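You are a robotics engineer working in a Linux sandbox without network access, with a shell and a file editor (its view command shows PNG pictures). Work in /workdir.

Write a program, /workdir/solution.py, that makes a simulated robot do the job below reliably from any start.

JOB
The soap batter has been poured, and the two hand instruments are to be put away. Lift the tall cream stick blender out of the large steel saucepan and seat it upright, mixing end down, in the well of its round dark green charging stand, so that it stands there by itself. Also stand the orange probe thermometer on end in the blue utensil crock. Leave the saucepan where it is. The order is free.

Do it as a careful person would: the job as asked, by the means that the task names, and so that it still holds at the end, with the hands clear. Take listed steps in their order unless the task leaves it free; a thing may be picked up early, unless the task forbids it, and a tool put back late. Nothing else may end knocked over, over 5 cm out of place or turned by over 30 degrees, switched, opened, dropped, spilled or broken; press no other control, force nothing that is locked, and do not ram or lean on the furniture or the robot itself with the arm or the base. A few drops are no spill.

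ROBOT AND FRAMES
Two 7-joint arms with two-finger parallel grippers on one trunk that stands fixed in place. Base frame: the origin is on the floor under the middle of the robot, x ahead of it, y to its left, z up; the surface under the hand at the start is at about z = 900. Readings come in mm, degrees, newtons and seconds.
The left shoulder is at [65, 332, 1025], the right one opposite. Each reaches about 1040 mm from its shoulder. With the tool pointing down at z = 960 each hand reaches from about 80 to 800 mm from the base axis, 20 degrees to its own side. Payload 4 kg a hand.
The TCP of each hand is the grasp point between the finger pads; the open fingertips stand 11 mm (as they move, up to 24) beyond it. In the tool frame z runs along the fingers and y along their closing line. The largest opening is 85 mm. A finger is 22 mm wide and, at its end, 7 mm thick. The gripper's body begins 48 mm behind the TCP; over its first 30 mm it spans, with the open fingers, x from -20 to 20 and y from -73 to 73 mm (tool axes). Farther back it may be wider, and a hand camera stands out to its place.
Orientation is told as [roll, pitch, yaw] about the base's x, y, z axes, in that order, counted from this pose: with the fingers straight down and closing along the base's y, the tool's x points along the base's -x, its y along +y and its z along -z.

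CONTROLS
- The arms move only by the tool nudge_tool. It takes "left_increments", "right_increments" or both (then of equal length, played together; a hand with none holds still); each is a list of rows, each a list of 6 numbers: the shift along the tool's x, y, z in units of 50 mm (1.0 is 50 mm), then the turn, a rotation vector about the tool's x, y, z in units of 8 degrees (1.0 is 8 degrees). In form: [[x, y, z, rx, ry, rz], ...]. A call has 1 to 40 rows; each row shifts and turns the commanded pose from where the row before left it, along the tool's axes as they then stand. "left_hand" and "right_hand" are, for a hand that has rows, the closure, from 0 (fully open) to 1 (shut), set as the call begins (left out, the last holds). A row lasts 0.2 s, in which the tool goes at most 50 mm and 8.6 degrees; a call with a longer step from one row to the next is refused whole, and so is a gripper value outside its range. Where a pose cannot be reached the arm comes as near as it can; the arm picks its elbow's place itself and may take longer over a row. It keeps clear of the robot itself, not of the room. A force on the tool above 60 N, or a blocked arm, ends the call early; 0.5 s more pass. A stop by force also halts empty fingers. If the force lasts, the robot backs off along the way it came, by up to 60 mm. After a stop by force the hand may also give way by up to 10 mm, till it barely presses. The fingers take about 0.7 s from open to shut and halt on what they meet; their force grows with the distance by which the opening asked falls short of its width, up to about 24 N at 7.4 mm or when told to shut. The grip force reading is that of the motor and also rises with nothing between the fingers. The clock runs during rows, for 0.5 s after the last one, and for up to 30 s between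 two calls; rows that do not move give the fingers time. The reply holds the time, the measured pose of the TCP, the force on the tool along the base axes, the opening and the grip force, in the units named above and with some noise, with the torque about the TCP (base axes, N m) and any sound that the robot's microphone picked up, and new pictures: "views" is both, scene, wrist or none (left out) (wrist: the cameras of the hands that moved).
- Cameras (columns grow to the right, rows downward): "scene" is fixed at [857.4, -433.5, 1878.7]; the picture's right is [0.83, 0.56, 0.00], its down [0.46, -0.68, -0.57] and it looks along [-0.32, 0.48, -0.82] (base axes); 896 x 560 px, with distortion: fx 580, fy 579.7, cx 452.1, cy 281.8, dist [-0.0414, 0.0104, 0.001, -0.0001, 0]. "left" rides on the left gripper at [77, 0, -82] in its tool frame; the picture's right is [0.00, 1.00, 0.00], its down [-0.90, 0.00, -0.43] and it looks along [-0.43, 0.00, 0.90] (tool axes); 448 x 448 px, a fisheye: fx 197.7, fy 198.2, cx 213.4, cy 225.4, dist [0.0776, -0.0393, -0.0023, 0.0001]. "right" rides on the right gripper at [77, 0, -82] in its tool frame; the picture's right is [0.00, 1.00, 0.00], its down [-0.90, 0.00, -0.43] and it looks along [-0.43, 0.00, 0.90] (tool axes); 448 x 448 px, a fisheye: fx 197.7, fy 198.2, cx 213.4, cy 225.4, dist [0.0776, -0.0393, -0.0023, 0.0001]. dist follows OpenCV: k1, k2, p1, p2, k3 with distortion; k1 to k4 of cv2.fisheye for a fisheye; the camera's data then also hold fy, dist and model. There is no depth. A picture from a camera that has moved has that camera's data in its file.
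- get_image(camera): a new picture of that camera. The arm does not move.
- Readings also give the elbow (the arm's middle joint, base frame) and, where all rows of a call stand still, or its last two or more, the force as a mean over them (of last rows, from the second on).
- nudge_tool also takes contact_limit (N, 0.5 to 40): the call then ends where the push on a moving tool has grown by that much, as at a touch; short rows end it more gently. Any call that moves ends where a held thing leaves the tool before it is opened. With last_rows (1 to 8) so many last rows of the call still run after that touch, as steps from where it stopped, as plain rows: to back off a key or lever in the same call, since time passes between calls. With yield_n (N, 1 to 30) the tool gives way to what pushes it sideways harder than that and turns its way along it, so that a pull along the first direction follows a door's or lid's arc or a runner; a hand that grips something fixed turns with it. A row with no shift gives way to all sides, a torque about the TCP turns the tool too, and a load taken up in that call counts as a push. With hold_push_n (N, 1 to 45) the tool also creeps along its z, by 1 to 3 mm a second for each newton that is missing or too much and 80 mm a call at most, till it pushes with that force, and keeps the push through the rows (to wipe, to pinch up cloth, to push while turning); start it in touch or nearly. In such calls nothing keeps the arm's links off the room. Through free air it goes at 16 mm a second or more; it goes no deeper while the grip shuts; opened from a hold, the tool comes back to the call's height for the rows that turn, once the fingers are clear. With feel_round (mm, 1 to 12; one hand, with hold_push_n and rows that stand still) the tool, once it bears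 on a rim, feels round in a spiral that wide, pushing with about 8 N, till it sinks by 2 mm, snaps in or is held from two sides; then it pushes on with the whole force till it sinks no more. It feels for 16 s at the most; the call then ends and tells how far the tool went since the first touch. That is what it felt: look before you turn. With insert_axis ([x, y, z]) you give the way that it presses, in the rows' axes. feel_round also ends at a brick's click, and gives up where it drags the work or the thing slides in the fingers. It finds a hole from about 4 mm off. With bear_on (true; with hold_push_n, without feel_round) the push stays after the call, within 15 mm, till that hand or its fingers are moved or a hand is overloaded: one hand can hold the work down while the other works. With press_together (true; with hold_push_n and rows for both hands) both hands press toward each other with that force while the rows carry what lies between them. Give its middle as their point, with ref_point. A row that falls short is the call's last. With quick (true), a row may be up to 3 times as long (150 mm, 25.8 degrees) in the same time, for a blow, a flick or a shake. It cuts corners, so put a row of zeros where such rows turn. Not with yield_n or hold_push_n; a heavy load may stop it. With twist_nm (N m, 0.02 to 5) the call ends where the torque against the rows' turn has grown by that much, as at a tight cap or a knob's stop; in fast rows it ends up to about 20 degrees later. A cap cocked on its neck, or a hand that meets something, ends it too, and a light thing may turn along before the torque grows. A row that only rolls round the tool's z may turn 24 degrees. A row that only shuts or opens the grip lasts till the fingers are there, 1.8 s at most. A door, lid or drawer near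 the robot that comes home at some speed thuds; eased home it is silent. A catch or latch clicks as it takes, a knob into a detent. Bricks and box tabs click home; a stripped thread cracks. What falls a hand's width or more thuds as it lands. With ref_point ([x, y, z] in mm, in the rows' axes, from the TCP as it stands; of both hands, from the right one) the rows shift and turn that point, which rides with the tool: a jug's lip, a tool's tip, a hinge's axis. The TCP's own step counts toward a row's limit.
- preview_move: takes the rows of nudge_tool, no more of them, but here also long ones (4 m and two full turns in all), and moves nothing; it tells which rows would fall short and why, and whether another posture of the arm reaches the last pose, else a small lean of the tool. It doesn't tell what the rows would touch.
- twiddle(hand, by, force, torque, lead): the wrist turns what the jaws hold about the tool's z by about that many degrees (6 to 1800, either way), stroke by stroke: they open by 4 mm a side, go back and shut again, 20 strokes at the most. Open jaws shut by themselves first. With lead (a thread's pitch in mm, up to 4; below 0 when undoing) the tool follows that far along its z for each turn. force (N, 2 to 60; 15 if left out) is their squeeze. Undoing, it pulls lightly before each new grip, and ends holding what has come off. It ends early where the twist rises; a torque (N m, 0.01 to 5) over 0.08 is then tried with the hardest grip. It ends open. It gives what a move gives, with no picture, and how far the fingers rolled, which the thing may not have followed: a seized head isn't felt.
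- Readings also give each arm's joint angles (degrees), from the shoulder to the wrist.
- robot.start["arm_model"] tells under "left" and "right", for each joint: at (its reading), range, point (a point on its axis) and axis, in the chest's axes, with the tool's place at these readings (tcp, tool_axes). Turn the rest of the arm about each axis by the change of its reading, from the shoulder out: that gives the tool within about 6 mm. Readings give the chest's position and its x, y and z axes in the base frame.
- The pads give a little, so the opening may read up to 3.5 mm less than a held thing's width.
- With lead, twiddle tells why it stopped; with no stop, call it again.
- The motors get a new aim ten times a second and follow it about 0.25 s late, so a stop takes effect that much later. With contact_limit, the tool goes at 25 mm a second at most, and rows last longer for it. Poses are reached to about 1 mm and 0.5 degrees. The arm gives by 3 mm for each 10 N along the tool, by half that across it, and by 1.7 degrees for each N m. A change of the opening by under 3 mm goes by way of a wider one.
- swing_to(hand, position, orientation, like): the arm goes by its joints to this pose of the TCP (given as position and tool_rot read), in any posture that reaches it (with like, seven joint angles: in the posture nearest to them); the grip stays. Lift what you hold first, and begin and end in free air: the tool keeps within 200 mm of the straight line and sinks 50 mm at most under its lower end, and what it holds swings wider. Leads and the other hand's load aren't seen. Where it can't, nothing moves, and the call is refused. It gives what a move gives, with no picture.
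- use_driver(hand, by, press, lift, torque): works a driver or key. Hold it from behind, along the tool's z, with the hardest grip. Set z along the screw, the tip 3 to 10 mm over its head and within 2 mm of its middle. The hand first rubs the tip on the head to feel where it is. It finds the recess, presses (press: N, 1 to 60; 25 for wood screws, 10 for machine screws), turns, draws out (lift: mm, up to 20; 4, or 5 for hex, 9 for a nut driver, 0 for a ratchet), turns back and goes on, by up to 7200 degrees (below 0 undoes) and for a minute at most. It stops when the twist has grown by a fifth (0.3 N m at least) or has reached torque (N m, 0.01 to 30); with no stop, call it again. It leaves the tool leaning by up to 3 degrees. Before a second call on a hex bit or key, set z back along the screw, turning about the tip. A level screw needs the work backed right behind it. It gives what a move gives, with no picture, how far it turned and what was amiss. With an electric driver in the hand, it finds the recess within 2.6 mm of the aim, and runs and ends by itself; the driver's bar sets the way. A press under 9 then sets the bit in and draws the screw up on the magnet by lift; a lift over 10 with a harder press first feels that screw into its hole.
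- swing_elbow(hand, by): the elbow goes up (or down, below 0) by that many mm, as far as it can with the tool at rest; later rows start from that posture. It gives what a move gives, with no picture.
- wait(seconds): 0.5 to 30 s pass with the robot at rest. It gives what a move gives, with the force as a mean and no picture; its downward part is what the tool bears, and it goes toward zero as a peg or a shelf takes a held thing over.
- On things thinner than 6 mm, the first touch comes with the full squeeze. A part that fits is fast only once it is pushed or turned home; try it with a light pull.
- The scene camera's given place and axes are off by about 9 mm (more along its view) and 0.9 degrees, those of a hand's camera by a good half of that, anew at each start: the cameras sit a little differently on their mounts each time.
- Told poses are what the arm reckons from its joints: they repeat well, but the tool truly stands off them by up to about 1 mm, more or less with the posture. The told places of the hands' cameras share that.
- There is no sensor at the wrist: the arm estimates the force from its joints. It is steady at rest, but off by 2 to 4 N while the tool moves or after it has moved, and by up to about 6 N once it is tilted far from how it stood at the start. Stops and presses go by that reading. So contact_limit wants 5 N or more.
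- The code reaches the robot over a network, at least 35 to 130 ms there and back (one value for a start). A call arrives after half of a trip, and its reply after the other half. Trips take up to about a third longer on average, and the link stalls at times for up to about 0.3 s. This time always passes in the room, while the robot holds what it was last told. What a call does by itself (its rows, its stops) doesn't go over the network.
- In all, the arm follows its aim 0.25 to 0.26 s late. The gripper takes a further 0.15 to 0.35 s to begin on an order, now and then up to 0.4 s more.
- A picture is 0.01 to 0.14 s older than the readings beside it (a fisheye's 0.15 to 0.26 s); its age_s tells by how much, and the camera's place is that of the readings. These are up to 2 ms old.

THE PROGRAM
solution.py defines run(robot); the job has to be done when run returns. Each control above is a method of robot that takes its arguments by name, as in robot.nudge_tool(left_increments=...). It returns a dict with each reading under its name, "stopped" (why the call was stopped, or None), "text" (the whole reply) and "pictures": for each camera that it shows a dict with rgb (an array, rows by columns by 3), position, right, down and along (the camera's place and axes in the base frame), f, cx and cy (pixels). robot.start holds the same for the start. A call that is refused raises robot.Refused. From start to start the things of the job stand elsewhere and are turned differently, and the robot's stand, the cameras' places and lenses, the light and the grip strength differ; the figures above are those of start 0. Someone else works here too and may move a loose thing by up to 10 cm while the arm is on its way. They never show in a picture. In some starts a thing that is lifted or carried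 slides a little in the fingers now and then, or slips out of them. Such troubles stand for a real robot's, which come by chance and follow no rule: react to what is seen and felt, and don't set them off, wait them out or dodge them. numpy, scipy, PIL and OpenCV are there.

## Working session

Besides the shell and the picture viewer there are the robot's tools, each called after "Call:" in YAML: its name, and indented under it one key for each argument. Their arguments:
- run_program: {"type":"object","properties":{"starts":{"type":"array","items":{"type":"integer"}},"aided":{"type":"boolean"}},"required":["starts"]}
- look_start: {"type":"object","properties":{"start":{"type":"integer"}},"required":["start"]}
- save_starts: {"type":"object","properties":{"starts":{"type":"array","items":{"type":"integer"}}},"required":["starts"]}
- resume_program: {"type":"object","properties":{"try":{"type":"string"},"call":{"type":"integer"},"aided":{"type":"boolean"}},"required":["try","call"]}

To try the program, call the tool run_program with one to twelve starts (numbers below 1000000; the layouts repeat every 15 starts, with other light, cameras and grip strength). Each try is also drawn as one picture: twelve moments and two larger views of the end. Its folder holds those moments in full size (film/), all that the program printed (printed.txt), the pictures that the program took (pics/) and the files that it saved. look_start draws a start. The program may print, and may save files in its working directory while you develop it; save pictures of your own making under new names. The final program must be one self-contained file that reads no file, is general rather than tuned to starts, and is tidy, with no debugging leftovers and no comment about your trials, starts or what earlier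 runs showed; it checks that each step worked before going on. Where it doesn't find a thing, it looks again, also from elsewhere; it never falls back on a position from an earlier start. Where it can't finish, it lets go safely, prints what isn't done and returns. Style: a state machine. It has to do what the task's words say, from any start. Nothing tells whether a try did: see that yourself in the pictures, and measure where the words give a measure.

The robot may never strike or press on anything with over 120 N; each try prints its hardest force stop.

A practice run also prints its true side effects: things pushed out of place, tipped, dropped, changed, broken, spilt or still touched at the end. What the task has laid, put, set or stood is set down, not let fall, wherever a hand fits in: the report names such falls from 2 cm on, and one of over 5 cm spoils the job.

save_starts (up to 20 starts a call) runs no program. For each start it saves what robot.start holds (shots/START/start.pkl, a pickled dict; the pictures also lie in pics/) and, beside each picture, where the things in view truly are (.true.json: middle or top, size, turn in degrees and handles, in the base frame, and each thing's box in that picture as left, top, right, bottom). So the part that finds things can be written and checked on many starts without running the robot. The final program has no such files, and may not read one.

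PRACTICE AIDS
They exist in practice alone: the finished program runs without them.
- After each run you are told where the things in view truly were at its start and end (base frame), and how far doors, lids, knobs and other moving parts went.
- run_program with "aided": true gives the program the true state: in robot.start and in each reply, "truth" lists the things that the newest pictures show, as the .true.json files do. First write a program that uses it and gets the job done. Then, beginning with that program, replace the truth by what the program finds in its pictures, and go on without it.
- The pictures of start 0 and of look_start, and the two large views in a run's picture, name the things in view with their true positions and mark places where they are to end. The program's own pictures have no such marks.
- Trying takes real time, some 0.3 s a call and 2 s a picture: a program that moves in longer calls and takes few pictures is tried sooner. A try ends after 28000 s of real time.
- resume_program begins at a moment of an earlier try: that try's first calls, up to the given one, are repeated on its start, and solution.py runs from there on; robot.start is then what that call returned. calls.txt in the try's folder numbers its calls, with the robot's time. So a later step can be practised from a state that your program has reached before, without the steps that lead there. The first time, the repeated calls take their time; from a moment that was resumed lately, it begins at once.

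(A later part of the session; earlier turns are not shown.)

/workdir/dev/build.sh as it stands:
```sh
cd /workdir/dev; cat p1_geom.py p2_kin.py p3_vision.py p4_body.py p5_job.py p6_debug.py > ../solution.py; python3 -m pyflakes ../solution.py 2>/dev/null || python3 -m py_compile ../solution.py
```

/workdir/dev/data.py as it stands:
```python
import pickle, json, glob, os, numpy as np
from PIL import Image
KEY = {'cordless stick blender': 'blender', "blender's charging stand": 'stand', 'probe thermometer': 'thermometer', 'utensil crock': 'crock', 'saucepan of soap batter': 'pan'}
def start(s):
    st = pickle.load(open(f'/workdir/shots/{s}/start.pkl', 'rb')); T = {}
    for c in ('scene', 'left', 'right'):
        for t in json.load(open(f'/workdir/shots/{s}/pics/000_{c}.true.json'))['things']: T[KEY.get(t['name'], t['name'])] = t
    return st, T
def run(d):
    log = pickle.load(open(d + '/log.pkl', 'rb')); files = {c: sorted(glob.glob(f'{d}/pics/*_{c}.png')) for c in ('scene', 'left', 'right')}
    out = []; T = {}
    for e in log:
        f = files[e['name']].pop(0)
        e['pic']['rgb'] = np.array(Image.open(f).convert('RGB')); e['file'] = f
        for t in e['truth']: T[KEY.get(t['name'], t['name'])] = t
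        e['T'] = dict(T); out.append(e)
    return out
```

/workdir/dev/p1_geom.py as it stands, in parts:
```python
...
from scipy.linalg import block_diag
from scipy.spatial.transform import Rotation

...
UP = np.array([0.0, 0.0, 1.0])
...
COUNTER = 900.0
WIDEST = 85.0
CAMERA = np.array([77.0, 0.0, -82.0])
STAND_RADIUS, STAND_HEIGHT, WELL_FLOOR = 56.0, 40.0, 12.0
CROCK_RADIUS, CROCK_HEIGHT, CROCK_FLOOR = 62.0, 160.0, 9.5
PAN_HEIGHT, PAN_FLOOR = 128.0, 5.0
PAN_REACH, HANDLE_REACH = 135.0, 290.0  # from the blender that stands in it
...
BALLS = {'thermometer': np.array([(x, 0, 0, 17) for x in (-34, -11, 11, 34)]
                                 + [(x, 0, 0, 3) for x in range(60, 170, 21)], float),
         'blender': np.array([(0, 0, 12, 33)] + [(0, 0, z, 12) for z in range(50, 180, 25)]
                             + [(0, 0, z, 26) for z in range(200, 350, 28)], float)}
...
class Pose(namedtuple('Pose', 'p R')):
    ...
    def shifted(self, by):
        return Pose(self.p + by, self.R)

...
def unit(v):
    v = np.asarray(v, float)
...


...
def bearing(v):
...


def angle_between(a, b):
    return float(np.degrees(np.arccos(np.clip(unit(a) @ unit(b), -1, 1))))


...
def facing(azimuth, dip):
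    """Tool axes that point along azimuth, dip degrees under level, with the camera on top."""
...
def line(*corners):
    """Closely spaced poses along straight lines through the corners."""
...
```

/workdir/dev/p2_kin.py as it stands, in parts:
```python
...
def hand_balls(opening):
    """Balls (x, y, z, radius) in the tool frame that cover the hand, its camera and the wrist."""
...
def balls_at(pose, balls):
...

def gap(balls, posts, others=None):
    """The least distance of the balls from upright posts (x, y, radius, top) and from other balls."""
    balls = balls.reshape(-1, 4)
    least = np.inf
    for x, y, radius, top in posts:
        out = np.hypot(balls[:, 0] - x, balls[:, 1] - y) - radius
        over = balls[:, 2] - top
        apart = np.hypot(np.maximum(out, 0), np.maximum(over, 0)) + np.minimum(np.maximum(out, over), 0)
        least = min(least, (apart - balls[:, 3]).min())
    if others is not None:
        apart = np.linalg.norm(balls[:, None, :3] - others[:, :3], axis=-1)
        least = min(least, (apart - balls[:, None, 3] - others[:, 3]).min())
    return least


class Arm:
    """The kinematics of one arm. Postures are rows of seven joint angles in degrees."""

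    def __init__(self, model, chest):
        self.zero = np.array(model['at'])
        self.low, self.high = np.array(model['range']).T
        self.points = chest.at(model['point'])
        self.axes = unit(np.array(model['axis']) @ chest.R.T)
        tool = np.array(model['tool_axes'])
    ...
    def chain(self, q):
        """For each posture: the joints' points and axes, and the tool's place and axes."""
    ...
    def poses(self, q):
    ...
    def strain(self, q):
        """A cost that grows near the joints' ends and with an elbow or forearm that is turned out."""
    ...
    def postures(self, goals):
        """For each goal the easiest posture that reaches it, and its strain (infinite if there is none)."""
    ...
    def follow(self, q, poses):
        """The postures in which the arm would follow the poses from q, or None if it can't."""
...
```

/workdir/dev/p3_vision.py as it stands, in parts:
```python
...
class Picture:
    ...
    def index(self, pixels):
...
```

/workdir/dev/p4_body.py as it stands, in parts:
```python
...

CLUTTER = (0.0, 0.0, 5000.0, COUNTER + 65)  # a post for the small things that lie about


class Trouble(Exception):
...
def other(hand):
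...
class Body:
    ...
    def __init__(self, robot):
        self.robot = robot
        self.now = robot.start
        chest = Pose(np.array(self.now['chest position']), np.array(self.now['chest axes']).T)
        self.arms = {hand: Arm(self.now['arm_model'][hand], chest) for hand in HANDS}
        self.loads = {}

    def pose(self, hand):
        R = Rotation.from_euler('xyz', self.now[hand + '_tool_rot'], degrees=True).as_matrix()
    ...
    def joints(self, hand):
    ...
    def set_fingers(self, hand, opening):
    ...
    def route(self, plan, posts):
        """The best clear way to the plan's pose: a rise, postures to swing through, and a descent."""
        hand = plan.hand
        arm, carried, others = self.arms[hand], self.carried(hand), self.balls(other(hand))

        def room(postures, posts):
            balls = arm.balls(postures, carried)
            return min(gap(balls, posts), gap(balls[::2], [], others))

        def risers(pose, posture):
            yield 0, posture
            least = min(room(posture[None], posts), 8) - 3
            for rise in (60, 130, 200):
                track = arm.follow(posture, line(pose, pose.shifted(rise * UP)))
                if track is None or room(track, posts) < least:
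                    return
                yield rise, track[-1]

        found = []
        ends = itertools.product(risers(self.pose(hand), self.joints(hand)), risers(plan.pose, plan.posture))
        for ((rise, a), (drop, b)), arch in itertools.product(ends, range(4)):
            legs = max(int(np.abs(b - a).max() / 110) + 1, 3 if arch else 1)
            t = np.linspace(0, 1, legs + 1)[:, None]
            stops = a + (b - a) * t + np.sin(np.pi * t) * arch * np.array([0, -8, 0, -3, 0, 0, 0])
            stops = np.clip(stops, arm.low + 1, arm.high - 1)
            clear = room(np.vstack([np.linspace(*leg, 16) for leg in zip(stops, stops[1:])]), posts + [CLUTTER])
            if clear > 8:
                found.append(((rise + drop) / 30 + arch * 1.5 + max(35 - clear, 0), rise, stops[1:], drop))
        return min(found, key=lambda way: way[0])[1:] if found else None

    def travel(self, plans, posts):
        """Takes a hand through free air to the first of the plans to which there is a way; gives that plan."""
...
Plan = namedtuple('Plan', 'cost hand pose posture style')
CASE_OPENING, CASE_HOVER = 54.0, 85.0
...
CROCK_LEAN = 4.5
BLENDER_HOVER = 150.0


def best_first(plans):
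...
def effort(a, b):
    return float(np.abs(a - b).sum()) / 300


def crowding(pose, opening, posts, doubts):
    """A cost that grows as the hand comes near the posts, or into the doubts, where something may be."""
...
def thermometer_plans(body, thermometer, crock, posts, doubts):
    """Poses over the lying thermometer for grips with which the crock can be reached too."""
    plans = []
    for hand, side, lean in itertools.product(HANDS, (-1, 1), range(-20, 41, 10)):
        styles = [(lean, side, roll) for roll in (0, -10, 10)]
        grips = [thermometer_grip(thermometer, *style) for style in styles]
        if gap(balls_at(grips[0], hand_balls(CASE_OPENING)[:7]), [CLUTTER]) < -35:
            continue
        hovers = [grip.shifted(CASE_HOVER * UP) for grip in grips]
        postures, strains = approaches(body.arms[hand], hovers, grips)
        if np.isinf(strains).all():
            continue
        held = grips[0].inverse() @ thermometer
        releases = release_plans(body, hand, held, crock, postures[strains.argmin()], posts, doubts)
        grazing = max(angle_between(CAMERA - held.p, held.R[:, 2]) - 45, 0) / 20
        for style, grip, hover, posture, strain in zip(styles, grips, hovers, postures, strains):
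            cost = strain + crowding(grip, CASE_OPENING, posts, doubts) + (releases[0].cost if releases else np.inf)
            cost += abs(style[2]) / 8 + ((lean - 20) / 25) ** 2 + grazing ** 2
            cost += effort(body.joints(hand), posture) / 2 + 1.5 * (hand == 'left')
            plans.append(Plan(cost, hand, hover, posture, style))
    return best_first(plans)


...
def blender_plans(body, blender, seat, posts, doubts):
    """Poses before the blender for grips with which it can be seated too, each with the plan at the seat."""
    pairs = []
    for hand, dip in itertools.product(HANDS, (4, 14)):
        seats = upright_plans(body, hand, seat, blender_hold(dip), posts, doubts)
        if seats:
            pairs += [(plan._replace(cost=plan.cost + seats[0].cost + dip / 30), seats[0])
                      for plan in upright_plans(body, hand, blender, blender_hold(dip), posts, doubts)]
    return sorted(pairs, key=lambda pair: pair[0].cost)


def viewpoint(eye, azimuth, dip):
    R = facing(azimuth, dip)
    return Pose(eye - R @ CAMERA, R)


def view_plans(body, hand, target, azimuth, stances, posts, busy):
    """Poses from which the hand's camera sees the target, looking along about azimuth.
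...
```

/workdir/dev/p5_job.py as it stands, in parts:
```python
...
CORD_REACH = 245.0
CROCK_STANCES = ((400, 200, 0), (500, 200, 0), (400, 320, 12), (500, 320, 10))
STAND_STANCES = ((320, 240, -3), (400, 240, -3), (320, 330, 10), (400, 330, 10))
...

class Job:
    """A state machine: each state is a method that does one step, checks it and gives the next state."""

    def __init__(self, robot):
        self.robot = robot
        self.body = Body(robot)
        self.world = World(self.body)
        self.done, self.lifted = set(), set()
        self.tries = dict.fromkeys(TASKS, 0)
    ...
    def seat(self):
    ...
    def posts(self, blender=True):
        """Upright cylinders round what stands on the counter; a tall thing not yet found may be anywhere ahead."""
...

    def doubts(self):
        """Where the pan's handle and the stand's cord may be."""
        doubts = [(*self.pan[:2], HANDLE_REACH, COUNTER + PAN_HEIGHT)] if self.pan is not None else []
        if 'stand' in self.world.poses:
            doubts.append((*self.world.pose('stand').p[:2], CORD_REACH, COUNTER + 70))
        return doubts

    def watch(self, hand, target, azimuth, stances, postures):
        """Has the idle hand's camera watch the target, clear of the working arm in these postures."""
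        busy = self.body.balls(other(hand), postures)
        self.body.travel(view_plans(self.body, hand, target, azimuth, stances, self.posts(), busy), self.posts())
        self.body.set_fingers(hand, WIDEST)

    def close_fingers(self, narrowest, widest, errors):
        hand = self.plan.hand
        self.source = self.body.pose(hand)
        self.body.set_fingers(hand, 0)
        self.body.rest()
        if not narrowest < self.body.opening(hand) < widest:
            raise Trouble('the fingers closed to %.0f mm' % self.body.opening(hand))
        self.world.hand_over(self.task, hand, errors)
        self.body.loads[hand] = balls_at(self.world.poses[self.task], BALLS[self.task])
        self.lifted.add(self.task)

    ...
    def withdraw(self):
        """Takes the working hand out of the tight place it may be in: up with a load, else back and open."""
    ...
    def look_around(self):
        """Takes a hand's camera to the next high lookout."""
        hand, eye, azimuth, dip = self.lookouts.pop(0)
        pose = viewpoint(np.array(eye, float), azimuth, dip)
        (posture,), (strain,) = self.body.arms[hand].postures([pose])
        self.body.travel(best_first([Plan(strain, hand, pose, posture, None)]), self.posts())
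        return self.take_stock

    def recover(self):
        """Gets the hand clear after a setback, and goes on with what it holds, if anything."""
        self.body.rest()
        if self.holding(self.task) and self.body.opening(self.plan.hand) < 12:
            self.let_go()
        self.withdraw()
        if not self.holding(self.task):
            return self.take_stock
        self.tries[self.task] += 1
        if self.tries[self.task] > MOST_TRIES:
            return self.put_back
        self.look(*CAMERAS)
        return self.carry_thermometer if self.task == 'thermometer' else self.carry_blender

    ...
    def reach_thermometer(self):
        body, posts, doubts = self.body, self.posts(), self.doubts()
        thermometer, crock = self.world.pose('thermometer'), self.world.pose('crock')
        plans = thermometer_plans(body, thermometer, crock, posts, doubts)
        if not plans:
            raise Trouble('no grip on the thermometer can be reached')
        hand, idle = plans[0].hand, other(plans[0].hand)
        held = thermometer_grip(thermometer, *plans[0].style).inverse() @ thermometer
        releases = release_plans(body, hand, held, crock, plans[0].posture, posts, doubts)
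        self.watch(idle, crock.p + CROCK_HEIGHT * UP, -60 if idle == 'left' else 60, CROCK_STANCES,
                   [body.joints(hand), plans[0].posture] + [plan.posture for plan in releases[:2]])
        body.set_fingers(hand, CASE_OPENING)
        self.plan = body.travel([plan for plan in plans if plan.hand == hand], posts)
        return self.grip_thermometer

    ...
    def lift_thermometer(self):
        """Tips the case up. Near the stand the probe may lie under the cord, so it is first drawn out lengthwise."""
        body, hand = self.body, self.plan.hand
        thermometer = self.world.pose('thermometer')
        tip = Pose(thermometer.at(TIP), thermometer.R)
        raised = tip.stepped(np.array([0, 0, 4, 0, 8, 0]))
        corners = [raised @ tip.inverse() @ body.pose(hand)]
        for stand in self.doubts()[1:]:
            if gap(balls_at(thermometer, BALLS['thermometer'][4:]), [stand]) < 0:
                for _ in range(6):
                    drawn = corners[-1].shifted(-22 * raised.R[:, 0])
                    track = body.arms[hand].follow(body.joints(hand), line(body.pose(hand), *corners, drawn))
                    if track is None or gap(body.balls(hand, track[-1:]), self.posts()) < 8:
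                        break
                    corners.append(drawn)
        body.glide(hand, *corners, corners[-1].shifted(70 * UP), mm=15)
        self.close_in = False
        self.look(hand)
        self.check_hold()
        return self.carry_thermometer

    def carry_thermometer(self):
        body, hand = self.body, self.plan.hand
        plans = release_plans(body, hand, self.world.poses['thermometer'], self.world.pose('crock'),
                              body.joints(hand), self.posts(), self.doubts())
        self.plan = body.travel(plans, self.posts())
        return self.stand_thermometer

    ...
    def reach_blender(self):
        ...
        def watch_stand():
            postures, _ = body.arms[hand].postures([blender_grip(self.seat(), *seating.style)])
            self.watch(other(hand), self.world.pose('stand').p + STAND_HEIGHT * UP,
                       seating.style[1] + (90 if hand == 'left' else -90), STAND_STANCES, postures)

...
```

View /workdir/start0/pics/000_scene.png

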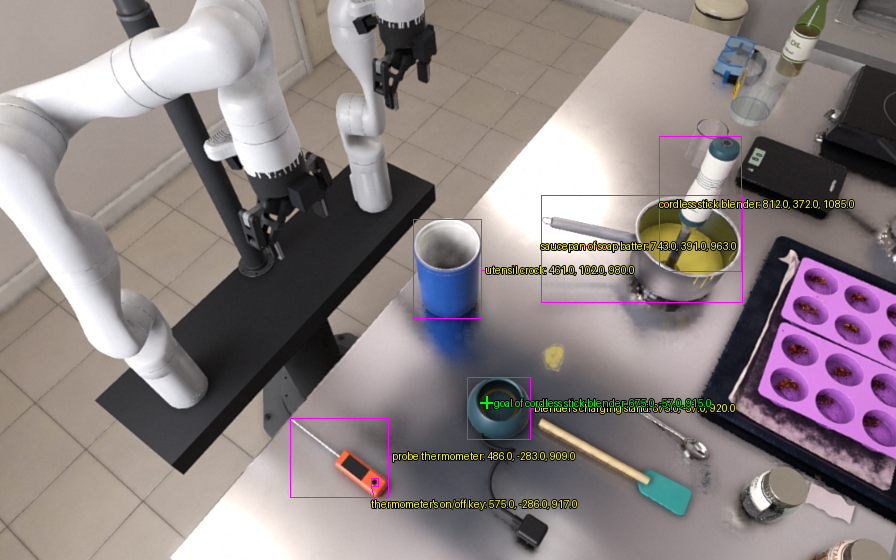

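```bash
cd /workdir/dev; sh build.sh; python3 t_dbg.py 0 1 5 9 12 13; python3 - <<'E'
import data, numpy as np
np.set_printoptions(precision=0, suppress=True)
for s in range(15):
    st,T=data.start(s)
    print(s, *['%s%s'%(n[:2], np.array(T[n]['centre'][:2]).round()) for n in ('blender','stand','crock','thermometer')], round(T['thermometer']['yaw']))
print(st['arm_model']['left']['range'], st['arm_model']['right']['range'])
E
```

```text
0 right (10, -1, 0) q [ 4.1 36.  -0.2 62.9 -1.  91.  -6.2] rel (100, -4.5) [  8.   24.3  -0.3  84.9 -84.1  89.9 109.3] 0
1 right (0, 1, 0) q [ -0.3  48.7  -0.   38.3   0.   93.1 140.3] rel (80, -4.5) [ -4.6  22.2   1.2  99.4  83.6 -89.  121.8] 14
    5.6 [ 311.6  230.4 1287.6] [-49.7 -28.1  10.5 126.  -71.  101.1 101.1] True
    5.7 [ 466.7  300.2 1183. ] [-44.4  27.8  -6.7 105.6 -71.3 104.8 135. ] True
    5.9 [ 390.   268.4 1183. ] [-52.   11.8  -2.4 132.1 -73.7 101.  145.4] True
    6.0 [ 258.2  160.9 1287.6] [120.3 -38.4 -10.6 128.1  71.3  98.4 -91.9] True
5 right (30, 1, 0) q [-20.3  43.6  -0.4  55.4 -30.1  81.2  92.7] rel (20, 4.5) [ 62.5  30.2   0.   46.9  38.9  62.2 132. ] 0
9 right (20, -1, 0) q [  4.1  21.4  -0.1  89.7  10.4  51.  150.6] rel (60, 4.5) [ 47.6  27.5  -4.   60.5 -15.8  27.9  19.5] 0
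12 left (40, 1, 0) q [ 73.4  50.2   0.6  48.   39.9  76.  -86.1] rel (280, 4.5) [  36.    24.9   -0.    47.4  -31.    74.  -136.6] 0
13 right (30, 1, 0) q [-24.1  38.7  -0.4  64.7 -30.5  77.3  94.9] rel (340, 4.5) [63.7 19.2  0.1 64.1 55.  88.5 99.2] 7
    6.5 [ 236.6  233.4 1287.6] [-37.3 -37.4  27.2 126.3 -61.  103.2  95. ] True
    6.5 [ 391.7  303.2 1183. ] [-53.7  22.5  -8.2 115.3 -64.2 108.3 140.9] True
    8.1 [ 474.  314. 1183.] [-43.9  37.4 -13.8  88.3 -63.7 112.  127.7] True
    8.6 [ 315.   271.4 1183. ] [-68.4   7.5  -4.  138.1 -60.3 108.2 150.3] True
0 bl[812. 372.] st[675. -57.] cr[461. 102.] th[ 486. -283.] -2
1 bl[800. 285.] st[ 775. -107.] cr[549.  -7.] th[ 633. -284.] -40
2 bl[728. 321.] st[ 675. -157.] cr[694.  -7.] th[ 471. -434.] 108
3 bl[693. 325.] st[ 675. -107.] cr[640.  39.] th[ 423. -175.] -65
4 bl[773. 337.] st[675. -57.] cr[743. 103.] th[470. 125.] -40
5 bl[825. 265.] st[ 675. -107.] cr[513. 208.] th[ 713. -316.] -112
6 bl[707. 360.] st[ 625. -107.] cr[633.  72.] th[ 483. -160.] -85
7 bl[825. 215.] st[ 675. -157.] cr[506. 101.] th[ 544. -264.] 93
8 bl[848. 286.] st[ 725. -157.] cr[552. -79.] th[ 463. -299.] 81
9 bl[798. 253.] st[ 725. -107.] cr[515. 279.] th[ 679. -360.] 160
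10 bl[762. 359.] st[675. -57.] cr[574. 109.] th[476. -72.] 136
11 bl[753. 386.] st[ 675. -107.] cr[753.  41.] th[ 493. -219.] -129
12 bl[840. 206.] st[ 725. -257.] cr[ 478. -142.] th[ 524. -253.] -175
13 bl[832. 241.] st[ 725. -157.] cr[474.  -4.] th[ 684. -347.] -116
14 bl[825. 265.] st[ 675. -107.] cr[605. 248.] th[ 477. -344.] 149
[[-175.0, 175.0], [-126.0, 126.0], [-175.0, 175.0], [2.0, 145.0], [-175.0, 175.0], [-117.0, 117.0], [-175.0, 175.0]] [[-175.0, 175.0], [-126.0, 126.0], [-175.0, 175.0], [2.0, 145.0], [-175.0, 175.0], [-117.0, 117.0], [-175.0, 175.0]]
```

```bash
cd /workdir/dev; python3 - <<'E'
import re
def sub(f, a, b, n=1):
    s = open(f).read(); assert s.count(a) >= 1, (f, a); open(f, 'w').write(s.replace(a, b) if n == 0 else s.replace(a, b, n))
s = open('p2_kin.py').read()
a = s.index('def gap('); b = s.index('class Arm:')
s = s[:a] + '''def gaps(balls, posts, others=None):
    """For each set of balls, its least distance from upright posts (x, y, radius, top) and from other balls."""
    least = np.full(balls.shape[:-1], np.inf)
    for x, y, radius, top in posts:
        out = np.hypot(balls[..., 0] - x, balls[..., 1] - y) - radius
        over = balls[..., 2] - top
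        apart = np.hypot(np.maximum(out, 0), np.maximum(over, 0)) + np.minimum(np.maximum(out, over), 0)
        least = np.minimum(least, apart)
    if others is not None:
        apart = cdist(balls[..., :3].reshape(-1, 3), others[:, :3]) - others[:, 3]
        least = np.minimum(least, apart.min(1).reshape(least.shape))
    return (least - balls[..., 3]).min(-1)


def gap(balls, posts, others=None):
    return gaps(balls, posts, others).min()


''' + s[b:]
open('p2_kin.py', 'w').write(s)
sub('p1_geom.py', 'from scipy.spatial.transform', 'from scipy.spatial.distance import cdist\nfrom scipy.spatial.transform')
sub('p1_geom.py', '''    return float(np.degrees(np.arccos(np.clip(unit(a) @ unit(b), -1, 1))))''', '''    return np.degrees(np.arccos(np.clip(np.sum(unit(a) * unit(b), -1), -1, 1)))''')
sub('p4_body.py', '''    return float(np.abs(a - b).sum()) / 300''', '''    return np.abs(a - b).sum(-1) / 300''')
s = open('p4_body.py').read()
a = s.index('def viewpoint(')
s = s[:a] + '''def view_plans(body, hand, marks, sight, posts, busy):
    """Poses from which the hand's camera sees all the marks, and the first of them along about sight.

    They are picked from many postures at random; busy are the balls where the other arm will be.
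    """
    arm, now = body.arms[hand], body.joints(hand)
    q = body.random.uniform((-130, -45, 0, 30, -100, -100, -150), (130, 60, 0, 130, 100, 100, 150), (80000, 7))
    places, axes = arm.chain(q)[2:]
    eyes = places + axes @ CAMERA
    cost = arm.strain(q) + effort(now, q) + np.linalg.norm(marks[0] - eyes, axis=1) / 130
    cost += (angle_between(marks[0] - eyes, sight) / 30) ** 2 + ((angle_between(eyes - marks[0], UP) - 55) / 15) ** 2
    for mark in marks:
        cost += (np.maximum(angle_between(mark - eyes, axes @ OVER_THE_FINGERS) - 22, 0) / 8) ** 2
    keep = np.argsort(cost)[:500]
    q, eyes, cost = q[keep], eyes[keep], cost[keep]
    balls = arm.balls(q, hand_balls(WIDEST))
    clear = gaps(balls, [], busy)
    cost += (np.maximum(170 - clear, 0) / 30) ** 2
    cost[(clear < 50) | (gaps(balls, posts + [CLUTTER]) < 50)] = np.inf
    beams = np.insert(np.linspace(marks[0], eyes, 20, axis=1), 3, 40.0, axis=-1)
    screens = [post for post in posts if np.hypot(*(marks[0][:2] - post[:2])) > post[2]]
    cost += np.maximum(-gaps(beams, screens, busy), 0) / 12
    return best_first(Plan(*plan, None) for plan in zip(cost, itertools.repeat(hand), arm.poses(q), q))
'''
open('p4_body.py', 'w').write(s)
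sub('p4_body.py', '''BLENDER_HOVER = 150.0
''', '''BLENDER_HOVER = 150.0
OVER_THE_FINGERS = np.array([-0.1, 0.0, 1.0])  # the middle of a hand camera's free view, in tool axes
''')
sub('p4_body.py', '''        self.loads = {}
''', '''        self.loads = {}
        self.random = np.random.default_rng(0)
''')
sub('p4_body.py', '''            cost = strain + crowding(grip, CASE_OPENING''', '''            cost = strain + crowding(grip, CASE_OPENING''')
sub('p4_body.py', '''plan.cost + seats[0].cost + dip / 30)''', '''plan.cost + seats[0].cost + dip / 30 + (hand == 'right'))''')

# job
s = open('p5_job.py').read()
a = s.index('CROCK_STANCES = '); b = s.index('class Job:')
s = s[:a] + '''LOOKOUTS = (('left', (750, 250), -15), ('right', (600, -200), 15),
            ('left', (650, 0), -60), ('right', (650, 50), 60))


''' + s[b:]
a = s.index('    def watch('); b = s.index('    def close_fingers(')
s = s[:a] + '''    def watch(self, hand, marks, azimuth, postures):
        """Has the idle hand's camera watch the marks, clear of the other arm in these postures."""
        busy, sight = self.body.balls(other(hand), postures), facing(azimuth, 35)[:, 2]
        self.body.travel(view_plans(self.body, hand, marks, sight, self.posts(), busy), self.posts())
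        self.body.set_fingers(hand, WIDEST)

    def marks(self):
        """The points to keep in view while the present task's thing is put away."""
        if self.task == 'thermometer':
            return [self.world.pose('crock').p + CROCK_HEIGHT * UP]
        return [self.seat() + 25 * UP, self.seat() + 300 * UP]

    def watch_anew(self):
        """Has the idle hand watch from another side."""
        self.withdraw()
        hand = other(self.plan.hand)
        azimuth = bearing(self.marks()[0] - self.body.pose(hand).p) + (45 if self.tries[self.task] % 2 else -45)
        self.watch(hand, self.marks(), azimuth, [self.body.joints(self.plan.hand)])

    def varied(self, plans):
        """The plans in an order that is left more to chance with every setback."""
        chance = 1.5 * max(self.tries[self.task] - 2, 0)
        return sorted(plans, key=lambda plan: plan.cost + chance * self.body.random.random())

''' + s[b:]
a = s.index('''        hand, eye, azimuth, dip = self.lookouts'''); b = s.index('''        return self.take_stock

    def recover''')
s = s[:a] + '''        hand, spot, azimuth = self.lookouts.pop(0)
        self.watch(hand, [np.array([*spot, COUNTER + 150])], azimuth, [self.body.joints(other(hand))])
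''' + s[b:]
open('p5_job.py', 'w').write(s)
sub('p5_job.py', 'Takes a hand\'s camera to the next high lookout.', 'Turns a hand\'s camera on the next part of the counter.')
sub('p5_job.py', '''        self.watch(idle, crock.p + CROCK_HEIGHT * UP, -60 if idle == 'left' else 60, CROCK_STANCES,
''', '''        self.watch(idle, self.marks(), -70 if idle == 'left' else 70,
''')
sub('p5_job.py', 'plans = thermometer_plans(body, thermometer, crock, posts, doubts)', 'plans = self.varied(thermometer_plans(body, thermometer, crock, posts, doubts))')
sub('p5_job.py', '''        self.plan = body.travel(plans, self.posts())
        return self.stand_thermometer''', '''        self.plan = body.travel(self.varied(plans), self.posts())
        return self.stand_thermometer''')
sub('p5_job.py', '''                self.withdraw()
                self.watch(other(hand), self.world.pose('crock').p + CROCK_HEIGHT * UP, bearing(body.pose(other(hand)).R[:, 2])
                           + (45 if self.tries[self.task] % 2 else -45), CROCK_STANCES, [body.joints(hand)])
''', '''                self.watch_anew()
''')
sub('p5_job.py', '''                self.withdraw()
                self.watch(other(hand), self.world.pose('stand').p + STAND_HEIGHT * UP, bearing(body.pose(other(hand)).R[:, 2])
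                           + (30 if self.tries[self.task] % 2 else -30), STAND_STANCES, [body.joints(hand)])
''', '''                self.watch_anew()
''')
sub('p5_job.py', '''            self.watch(other(hand), self.world.pose('stand').p + STAND_HEIGHT * UP,
                       seating.style[1] + (90 if hand == 'left' else -90), STAND_STANCES, postures)''', '''            self.watch(other(hand), self.marks(), seating.style[1] + (90 if hand == 'left' else -90), postures)''')
sub('p5_job.py', '''        for stand in self.doubts()[1:]:
            if gap(balls_at(thermometer, BALLS['thermometer'][4:]), [stand]) < 0:
                for _ in range(6):
                    drawn = corners[-1].shifted(-22 * raised.R[:, 0])
                    track = body.arms[hand].follow(body.joints(hand), line(body.pose(hand), *corners, drawn))
                    if track is None or gap(body.balls(hand, track[-1:]), self.posts()) < 8:
                        break
                    corners.append(drawn)
''', '''        near_cord = gap(balls_at(thermometer, BALLS['thermometer'][4:]), self.cord()) < 0
        for _ in range(6 if near_cord else 0):
            drawn = corners[-1].shifted(-22 * raised.R[:, 0])
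            track = body.arms[hand].follow(body.joints(hand), line(body.pose(hand), *corners, drawn, drawn.shifted(85 * UP)))
            if track is None or gap(body.balls(hand, track[-6:]), self.posts()) < 8:
                break
            corners.append(drawn)
''')
sub('p5_job.py', '''    def doubts(self):
        """Where the pan's handle and the stand's cord may be."""
        doubts = [(*self.pan[:2], HANDLE_REACH, COUNTER + PAN_HEIGHT)] if self.pan is not None else []
        if 'stand' in self.world.poses:
            doubts.append((*self.world.pose('stand').p[:2], CORD_REACH, COUNTER + 70))
        return doubts
''', '''    def cord(self):
        """Where the stand's cord may be."""
        return [(*self.seat()[:2], CORD_REACH, COUNTER + 70)] if 'stand' in self.world.poses else []

    def doubts(self):
        """Where the stand's cord or the pan's handle may be."""
        return self.cord() + ([(*self.pan[:2], HANDLE_REACH, COUNTER + PAN_HEIGHT)] if self.pan is not None else [])
''')
E
sh build.sh; (python3 t_sim.py 0 1 2 3 4 5 6 7 > /tmp/a.txt 2>&1 &  python3 t_sim.py 8 9 10 11 12 13 14 > /tmp/b.txt 2>&1; wait); cat /tmp/a.txt /tmp/b.txt
```

```text
0 OK [1, 1] t=81 cpu=3 r(10, -1, 0) 4.3 W[ 373  315 1134]-77 r(100, -4.5) 2.1 l 0.2 W[ 621 -305 1097]76 7
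1 OK [1, 1] t=94 cpu=3 r(0, 1, 0) 4.9 W[ 545  133 1048]-97 r(80, -4.5) 2.6 l 0.2 W[ 669 -365 1128]51 12
2 OK [1, 1] t=82 cpu=6 r(10, -1, 0) 2.1 W[ 600  237 1256]-50 r(20, -4.5) 1.5 l 0.5 W[ 455 -347 1113]56 8
3 OK [1, 1] t=88 cpu=4 r(30, 1, 0) 3.3 W[ 467  301 1153]-59 r(0, 4.5) 1.2 l 0.6 W[ 474 -314 1155]57 11
4 OK [1, 1] t=97 cpu=3 r(0, -1, 0) 3.9 W[ 595  372 1172]-67 r(40, -4.5) 1.3 l 0.2 W[ 627 -316 1204]63 12
5 OK [1, 1] t=82 cpu=5 r(30, 1, 0) 2.1 W[ 505  426 1056]-66 r(20, 4.5) 1.4 l 0.2 W[ 453 -261 1148]54 8
6 OK [1, 1] t=85 cpu=5 r(30, 1, 0) 3.4 W[ 456  271 1142]-82 r(0, 4.5) 1.3 l 0.6 W[ 439 -289 1152]71 8
7 OK [1, 1] t=91 cpu=4 r(30, 1, 0) 3.4 W[ 435  279 1060]-50 r(100, 4.5) 1.0 l 0.2 W[ 522 -345 1161]46 11
8 OK [1, 1] t=88 cpu=5 r(10, 1, 0) 4.2 W[ 549  147 1086]-73 r(80, -4.5) 1.9 l 0.4 W[ 494 -358 1179]43 10
9 OK [1, 1] t=83 cpu=3 r(20, -1, 0) 3.9 W[ 477  409 1080]-48 r(60, 4.5) 1.5 l 0.5 W[ 490 -298 1245]27 10
10 OK [1, 1] t=80 cpu=5 r(20, -1, 0) 2.6 W[ 504  336 1125]-65 r(40, 4.5) 0.8 l 0.2 W[ 461 -254 1140]56 10
11 OK [1, 1] t=93 cpu=4 r(0, -1, 0) 2.6 W[ 579  235 1137]-70 r(40, -4.5) 1.3 l 0.2 W[ 560 -412 1085]51 10
12 OK [1, 1] t=83 cpu=5 l(40, 1, 0) 4.2 W[ 254 -183 1506]37 l(0, -4.5) 1.5 l 0.2 W[ 557 -543 1069]50 8
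13 OK [1, 1] t=95 cpu=5 r(30, 1, 0) 2.0 W[ 344  172 1113]-91 r(340, 4.5) 1.3 l 0.2 W[ 549 -381 1092]45 11
14 OK [1, 1] t=84 cpu=4 r(0, -1, 0) 2.2 W[ 632  436 1056]-75 r(40, -4.5) 1.4 l 0.5 W[ 453 -261 1148]54 10
```

```bash
cd /workdir/dev; cat > ed.py <<'E'
def sub(f, a, b, n=1):
    s = open(f).read(); assert s.count(a) >= 1, (f, a); open(f, 'w').write(s.replace(a, b) if n == 0 else s.replace(a, b, n))
def between(f, a, b, new):
    s = open(f).read(); i = s.index(a); j = s.index(b, i) if b else len(s); open(f, 'w').write(s[:i] + new + s[j:])
E
python3 - <<'E'
from ed import *
sub('p4_body.py', '''CLUTTER = (0.0, 0.0, 5000.0, COUNTER + 65)  # a post for the small things that lie about
''', '''CLUTTER = (0.0, 0.0, 5000.0, COUNTER + 65)  # a post for the small things that lie about
HANDLES = (0.0, 0.0, 5000.0, COUNTER + 130)  # and one for jars and handles, to keep over where possible
''')
sub('p4_body.py', '''            clear = room(np.vstack([np.linspace(*leg, 16) for leg in zip(stops, stops[1:])]), posts + [CLUTTER])
            if clear > 8:
                found.append(((rise + drop) / 30 + arch * 1.5 + max(35 - clear, 0), rise, stops[1:], drop))
''', '''            track = np.vstack([np.linspace(*leg, 16) for leg in zip(stops, stops[1:])])
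            clear = room(track, posts + [CLUTTER])
            if clear > 8:
                near = max(35 - clear, 0) + max(20 - room(track, [HANDLES]), 0) / 10
                found.append(((rise + drop) / 30 + arch * 1.5 + near, rise, stops[1:], drop))
''')
sub('p4_body.py', "(gaps(balls, posts + [CLUTTER]) < 50)", "(gaps(balls, posts + [HANDLES]) < 50)")
E
sh build.sh; (python3 t_sim.py 0 1 2 3 4 5 6 7 > /tmp/a.txt 2>&1 &  python3 t_sim.py 8 9 10 11 12 13 14 > /tmp/b.txt 2>&1; wait); cat /tmp/a.txt /tmp/b.txt
```

```text
reach_thermometer: there is no clear way for the arm
reach_thermometer: there is no clear way for the arm
reach_thermometer: there is no clear way for the arm
reach_thermometer: there is no clear way for the arm
reach_thermometer: there is no clear way for the arm
reach_thermometer: there is no clear way for the arm
reach_thermometer: there is no clear way for the arm
reach_thermometer: there is no clear way for the arm
reach_blender: there is no clear way for the arm
reach_blender: there is no clear way for the arm
reach_blender: there is no clear way for the arm
reach_blender: there is no clear way for the arm
reach_blender: there is no clear way for the arm
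reach_blender: there is no clear way for the arm
reach_blender: there is no clear way for the arm
reach_blender: there is no clear way for the arm
Not done: the thermometer is not standing in the crock
Not done: the blender is not seated in its stand
0 FAIL [8, 8] t=0 cpu=17 0
reach_thermometer: there is no clear way for the arm
reach_thermometer: there is no clear way for the arm
reach_thermometer: there is no clear way for the arm
reach_thermometer: there is no clear way for the arm
reach_thermometer: there is no clear way for the arm
reach_thermometer: there is no clear way for the arm
reach_thermometer: there is no clear way for the arm
reach_thermometer: there is no clear way for the arm
reach_blender: there is no clear way for the arm
reach_blender: there is no clear way for the arm
reach_blender: there is no clear way for the arm
reach_blender: there is no clear way for the arm
reach_blender: there is no clear way for the arm
reach_blender: there is no clear way for the arm
reach_blender: there is no clear way for the arm
reach_blender: there is no clear way for the arm
Not done: the thermometer is not standing in the crock
Not done: the blender is not seated in its stand
1 FAIL [8, 8] t=0 cpu=19 0
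reach_thermometer: there is no clear way for the arm
reach_thermometer: there is no clear way for the arm
reach_thermometer: there is no clear way for the arm
reach_thermometer: there is no clear way for the arm
reach_thermometer: there is no clear way for the arm
reach_thermometer: there is no clear way for the arm
reach_thermometer: there is no clear way for the arm
reach_thermometer: there is no clear way for the arm
reach_blender: there is no clear way for the arm
reach_blender: there is no clear way for the arm
reach_blender: there is no clear way for the arm
reach_blender: there is no clear way for the arm
reach_blender: there is no clear way for the arm
reach_blender: there is no clear way for the arm
reach_blender: there is no clear way for the arm
reach_blender: there is no clear way for the arm
Not done: the thermometer is not standing in the crock
Not done: the blender is not seated in its stand
2 FAIL [8, 8] t=0 cpu=27 0
reach_thermometer: there is no clear way for the arm
reach_thermometer: there is no clear way for the arm
reach_thermometer: there is no clear way for the arm
reach_thermometer: there is no clear way for the arm
reach_thermometer: there is no clear way for the arm
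reach_thermometer: there is no clear way for the arm
reach_thermometer: there is no clear way for the arm
reach_thermometer: there is no clear way for the arm
reach_blender: there is no clear way for the arm
reach_blender: there is no clear way for the arm
reach_blender: there is no clear way for the arm
reach_blender: there is no clear way for the arm
reach_blender: there is no clear way for the arm
reach_blender: there is no clear way for the arm
reach_blender: there is no clear way for the arm
reach_blender: there is no clear way for the arm
Not done: the thermometer is not standing in the crock
Not done: the blender is not seated in its stand
3 FAIL [8, 8] t=0 cpu=27 0
reach_thermometer: there is no clear way for the arm
reach_thermometer: there is no clear way for the arm
reach_thermometer: there is no clear way for the arm
reach_thermometer: there is no clear way for the arm
reach_thermometer: there is no clear way for the arm
reach_thermometer: there is no clear way for the arm
reach_thermometer: there is no clear way for the arm
reach_thermometer: there is no clear way for the arm
reach_blender: there is no clear way for the arm
reach_blender: there is no clear way for the arm
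reach_blender: there is no clear way for the arm
reach_blender: there is no clear way for the arm
reach_blender: there is no clear way for the arm
reach_blender: there is no clear way for the arm
reach_blender: there is no clear way for the arm
reach_blender: there is no clear way for the arm
Not done: the thermometer is not standing in the crock
Not done: the blender is not seated in its stand
4 FAIL [8, 8] t=0 cpu=23 0
reach_thermometer: there is no clear way for the arm
reach_thermometer: there is no clear way for the arm
reach_thermometer: there is no clear way for the arm
reach_thermometer: there is no clear way for the arm
reach_thermometer: there is no clear way for the arm
reach_thermometer: there is no clear way for the arm
reach_thermometer: there is no clear way for the arm
reach_thermometer: there is no clear way for the arm
reach_blender: there is no clear way for the arm
reach_blender: there is no clear way for the arm
reach_blender: there is no clear way for the arm
reach_blender: there is no clear way for the arm
reach_blender: there is no clear way for the arm
reach_blender: there is no clear way for the arm
reach_blender: there is no clear way for the arm
reach_blender: there is no clear way for the arm
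Not done: the thermometer is not standing in the crock
Not done: the blender is not seated in its stand
5 FAIL [8, 8] t=0 cpu=17 0
reach_thermometer: there is no clear way for the arm
reach_thermometer: there is no clear way for the arm
reach_thermometer: there is no clear way for the arm
reach_thermometer: there is no clear way for the arm
reach_thermometer: there is no clear way for the arm
reach_thermometer: there is no clear way for the arm
reach_thermometer: there is no clear way for the arm
reach_thermometer: there is no clear way for the arm
reach_blender: there is no clear way for the arm
reach_blender: there is no clear way for the arm
reach_blender: there is no clear way for the arm
reach_blender: there is no clear way for the arm
reach_blender: there is no clear way for the arm
reach_blender: there is no clear way for the arm
reach_blender: there is no clear way for the arm
reach_blender: there is no clear way for the arm
Not done: the thermometer is not standing in the crock
Not done: the blender is not seated in its stand
6 FAIL [8, 8] t=0 cpu=21 0
reach_thermometer: there is no clear way for the arm
reach_thermometer: there is no clear way for the arm
reach_thermometer: there is no clear way for the arm
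reach_thermometer: there is no clear way for the arm
reach_thermometer: there is no clear way for the arm
reach_thermometer: there is no clear way for the arm
reach_thermometer: there is no clear way for the arm
reach_thermometer: there is no clear way for the arm
reach_blender: there is no clear way for the arm
reach_blender: there is no clear way for the arm
reach_blender: there is no clear way for the arm
reach_blender: there is no clear way for the arm
reach_blender: there is no clear way for the arm
reach_blender: there is no clear way for the arm
reach_blender: there is no clear way for the arm
reach_blender: there is no clear way for the arm
Not done: the thermometer is not standing in the crock
Not done: the blender is not seated in its stand
7 FAIL [8, 8] t=0 cpu=17 0
reach_thermometer: there is no clear way for the arm
reach_thermometer: there is no clear way for the arm
reach_thermometer: there is no clear way for the arm
reach_thermometer: there is no clear way for the arm
reach_thermometer: there is no clear way for the arm
reach_thermometer: there is no clear way for the arm
reach_thermometer: there is no clear way for the arm
reach_thermometer: there is no clear way for the arm
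reach_blender: there is no clear way for the arm
reach_blender: there is no clear way for the arm
reach_blender: there is no clear way for the arm
reach_blender: there is no clear way for the arm
reach_blender: there is no clear way for the arm
reach_blender: there is no clear way for the arm
reach_blender: there is no clear way for the arm
reach_blender: there is no clear way for the arm
Not done: the thermometer is not standing in the crock
Not done: the blender is not seated in its stand
8 FAIL [8, 8] t=0 cpu=26 0
reach_thermometer: there is no clear way for the arm
reach_thermometer: there is no clear way for the arm
reach_thermometer: there is no clear way for the arm
reach_thermometer: there is no clear way for the arm
reach_thermometer: there is no clear way for the arm
reach_thermometer: there is no clear way for the arm
reach_thermometer: there is no clear way for the arm
reach_thermometer: there is no clear way for the arm
reach_blender: there is no clear way for the arm
reach_blender: there is no clear way for the arm
reach_blender: there is no clear way for the arm
reach_blender: there is no clear way for the arm
reach_blender: there is no clear way for the arm
reach_blender: there is no clear way for the arm
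reach_blender: there is no clear way for the arm
reach_blender: there is no clear way for the arm
Not done: the thermometer is not standing in the crock
Not done: the blender is not seated in its stand
9 FAIL [8, 8] t=0 cpu=24 0
reach_thermometer: there is no clear way for the arm
reach_thermometer: there is no clear way for the arm
reach_thermometer: there is no clear way for the arm
reach_thermometer: there is no clear way for the arm
reach_thermometer: there is no clear way for the arm
reach_thermometer: there is no clear way for the arm
reach_thermometer: there is no clear way for the arm
reach_thermometer: there is no clear way for the arm
reach_blender: there is no clear way for the arm
reach_blender: there is no clear way for the arm
reach_blender: there is no clear way for the arm
reach_blender: there is no clear way for the arm
reach_blender: there is no clear way for the arm
reach_blender: there is no clear way for the arm
reach_blender: there is no clear way for the arm
reach_blender: there is no clear way for the arm
Not done: the thermometer is not standing in the crock
Not done: the blender is not seated in its stand
10 FAIL [8, 8] t=0 cpu=29 0
reach_thermometer: there is no clear way for the arm
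reach_thermometer: there is no clear way for the arm
reach_thermometer: there is no clear way for the arm
reach_thermometer: there is no clear way for the arm
reach_thermometer: there is no clear way for the arm
reach_thermometer: there is no clear way for the arm
reach_thermometer: there is no clear way for the arm
reach_thermometer: there is no clear way for the arm
reach_blender: there is no clear way for the arm
reach_blender: there is no clear way for the arm
reach_blender: there is no clear way for the arm
reach_blender: there is no clear way for the arm
reach_blender: there is no clear way for the arm
reach_blender: there is no clear way for the arm
reach_blender: there is no clear way for the arm
reach_blender: there is no clear way for the arm
Not done: the thermometer is not standing in the crock
Not done: the blender is not seated in its stand
11 FAIL [8, 8] t=0 cpu=22 0
reach_thermometer: there is no clear way for the arm
reach_thermometer: there is no clear way for the arm
reach_thermometer: there is no clear way for the arm
reach_thermometer: there is no clear way for the arm
reach_thermometer: there is no clear way for the arm
reach_thermometer: there is no clear way for the arm
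reach_thermometer: there is no clear way for the arm
reach_thermometer: there is no clear way for the arm
reach_blender: there is no clear way for the arm
reach_blender: there is no clear way for the arm
reach_blender: there is no clear way for the arm
reach_blender: there is no clear way for the arm
reach_blender: there is no clear way for the arm
reach_blender: there is no clear way for the arm
reach_blender: there is no clear way for the arm
reach_blender: there is no clear way for the arm
Not done: the thermometer is not standing in the crock
Not done: the blender is not seated in its stand
12 FAIL [8, 8] t=0 cpu=24 0
reach_thermometer: there is no clear way for the arm
reach_thermometer: there is no clear way for the arm
reach_thermometer: there is no clear way for the arm
reach_thermometer: there is no clear way for the arm
reach_thermometer: there is no clear way for the arm
reach_thermometer: there is no clear way for the arm
reach_thermometer: there is no clear way for the arm
reach_thermometer: there is no clear way for the arm
reach_blender: there is no clear way for the arm
reach_blender: there is no clear way for the arm
reach_blender: there is no clear way for the arm
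reach_blender: there is no clear way for the arm
reach_blender: there is no clear way for the arm
reach_blender: there is no clear way for the arm
reach_blender: there is no clear way for the arm
reach_blender: there is no clear way for the arm
Not done: the thermometer is not standing in the crock
Not done: the blender is not seated in its stand
13 FAIL [8, 8] t=0 cpu=21 0
reach_thermometer: there is no clear way for the arm
reach_thermometer: there is no clear way for the arm
reach_thermometer: there is no clear way for the arm
reach_thermometer: there is no clear way for the arm
reach_thermometer: there is no clear way for the arm
reach_thermometer: there is no clear way for the arm
reach_thermometer: there is no clear way for the arm
reach_thermometer: there is no clear way for the arm
reach_blender: there is no clear way for the arm
reach_blender: there is no clear way for the arm
reach_blender: there is no clear way for the arm
reach_blender: there is no clear way for the arm
reach_blender: there is no clear way for the arm
reach_blender: there is no clear way for the arm
reach_blender: there is no clear way for the arm
reach_blender: there is no clear way for the arm
Not done: the thermometer is not standing in the crock
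Not done: the blender is not seated in its stand
14 FAIL [8, 8] t=0 cpu=21 0
```

Call:
run_program:
  starts: [0,1]
  aided: true

```text
start 0: the program ran to its end; ended at 79 s after 84 calls; force stops 0; side effects: none; picture: runs/007_start0/film.png
truly, at the start (base frame, mm): cordless stick blender middle [812.0, 372.0, 1085.0], turned -7.0 degrees; blender's charging stand middle [675.0, -57.0, 920.0], turned -90.0 degrees; probe thermometer middle [486.0, -283.0, 909.0], turned -2.0 degrees; utensil crock middle [461.0, 102.0, 980.0], turned 175.0 degrees; saucepan of soap batter middle [743.0, 391.0, 963.0], turned -7.0 degrees; thermometer's on/off key middle [575.0, -286.0, 917.0], slid to -0.0 (shut 0.0, open 2.0)
truly, at the end (base frame, mm): cordless stick blender middle [812.0, 372.0, 1085.0], turned -7.0 degrees; blender's charging stand middle [675.0, -57.0, 920.0], turned -90.0 degrees; probe thermometer middle [486.0, -283.0, 909.0], turned -2.0 degrees; utensil crock middle [461.0, 102.0, 980.0], turned 175.0 degrees; saucepan of soap batter middle [743.0, 391.0, 963.0], turned -7.0 degrees; thermometer's on/off key middle [575.0, -286.0, 917.0], slid to -0.0 (shut 0.0, open 2.0)
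truly, parts that move: thermometer's on/off key slides from 0 (shut) to 2 (open) mm: -0 at the start, -0 to -0 on the way, -0 at the end
reach_thermometer: there is no clear way for the arm
reach_thermometer: there is no clear way for the arm
reach_thermometer: there is no clear way for the arm
reach_thermometer: there is no clear way for the arm
reach_thermometer: there is no clear way for the arm
reach_thermometer: there is no clear way for the arm
reach_thermometer: there is no clear way for the arm
reach_thermometer: there is no clear way for the arm
reach_blender: there is no clear way for the arm
reach_blender: there is no clear way for the arm
reach_blender: there is no clear way for the arm
reach_blender: there is no clear way for the arm
reach_blender: there is no clear way for the arm
reach_blender: there is no clear way for the arm
reach_blender: there is no clear way for the arm
reach_blender: there is no clear way for the arm
Not done: the blender is not seated in its stand
Not done: the thermometer is not standing in the crock

start 1: the program ran to its end; ended at 76 s after 84 calls; force stops 0; side effects: none; picture: runs/007_start1/film.png
truly, at the start (base frame, mm): cordless stick blender middle [800.0, 285.0, 1085.0], turned -51.0 degrees; blender's charging stand middle [775.0, -107.0, 920.0], turned -90.0 degrees; probe thermometer middle [633.0, -284.0, 909.0], turned -40.0 degrees; utensil crock middle [549.0, -7.0, 980.0], turned -127.0 degrees; saucepan of soap batter middle [764.0, 346.0, 963.0], turned -51.0 degrees
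truly, at the end (base frame, mm): cordless stick blender middle [800.0, 285.0, 1085.0], turned -51.0 degrees; blender's charging stand middle [775.0, -107.0, 920.0], turned -90.0 degrees; probe thermometer middle [633.0, -284.0, 909.0], turned -40.0 degrees; utensil crock middle [549.0, -7.0, 980.0], turned -127.0 degrees; saucepan of soap batter middle [764.0, 346.0, 963.0], turned -51.0 degrees
reach_thermometer: there is no clear way for the arm
reach_thermometer: there is no clear way for the arm
reach_thermometer: there is no clear way for the arm
reach_thermometer: there is no clear way for the arm
reach_thermometer: there is no clear way for the arm
reach_thermometer: there is no clear way for the arm
reach_thermometer: there is no clear way for the arm
reach_thermometer: there is no clear way for the arm
reach_blender: there is no clear way for the arm
reach_blender: there is no clear way for the arm
reach_blender: there is no clear way for the arm
reach_blender: there is no clear way for the arm
reach_blender: there is no clear way for the arm
reach_blender: there is no clear way for the arm
reach_blender: there is no clear way for the arm
reach_blender: there is no clear way for the arm
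Not done: the blender is not seated in its stand
Not done: the thermometer is not standing in the crock
```

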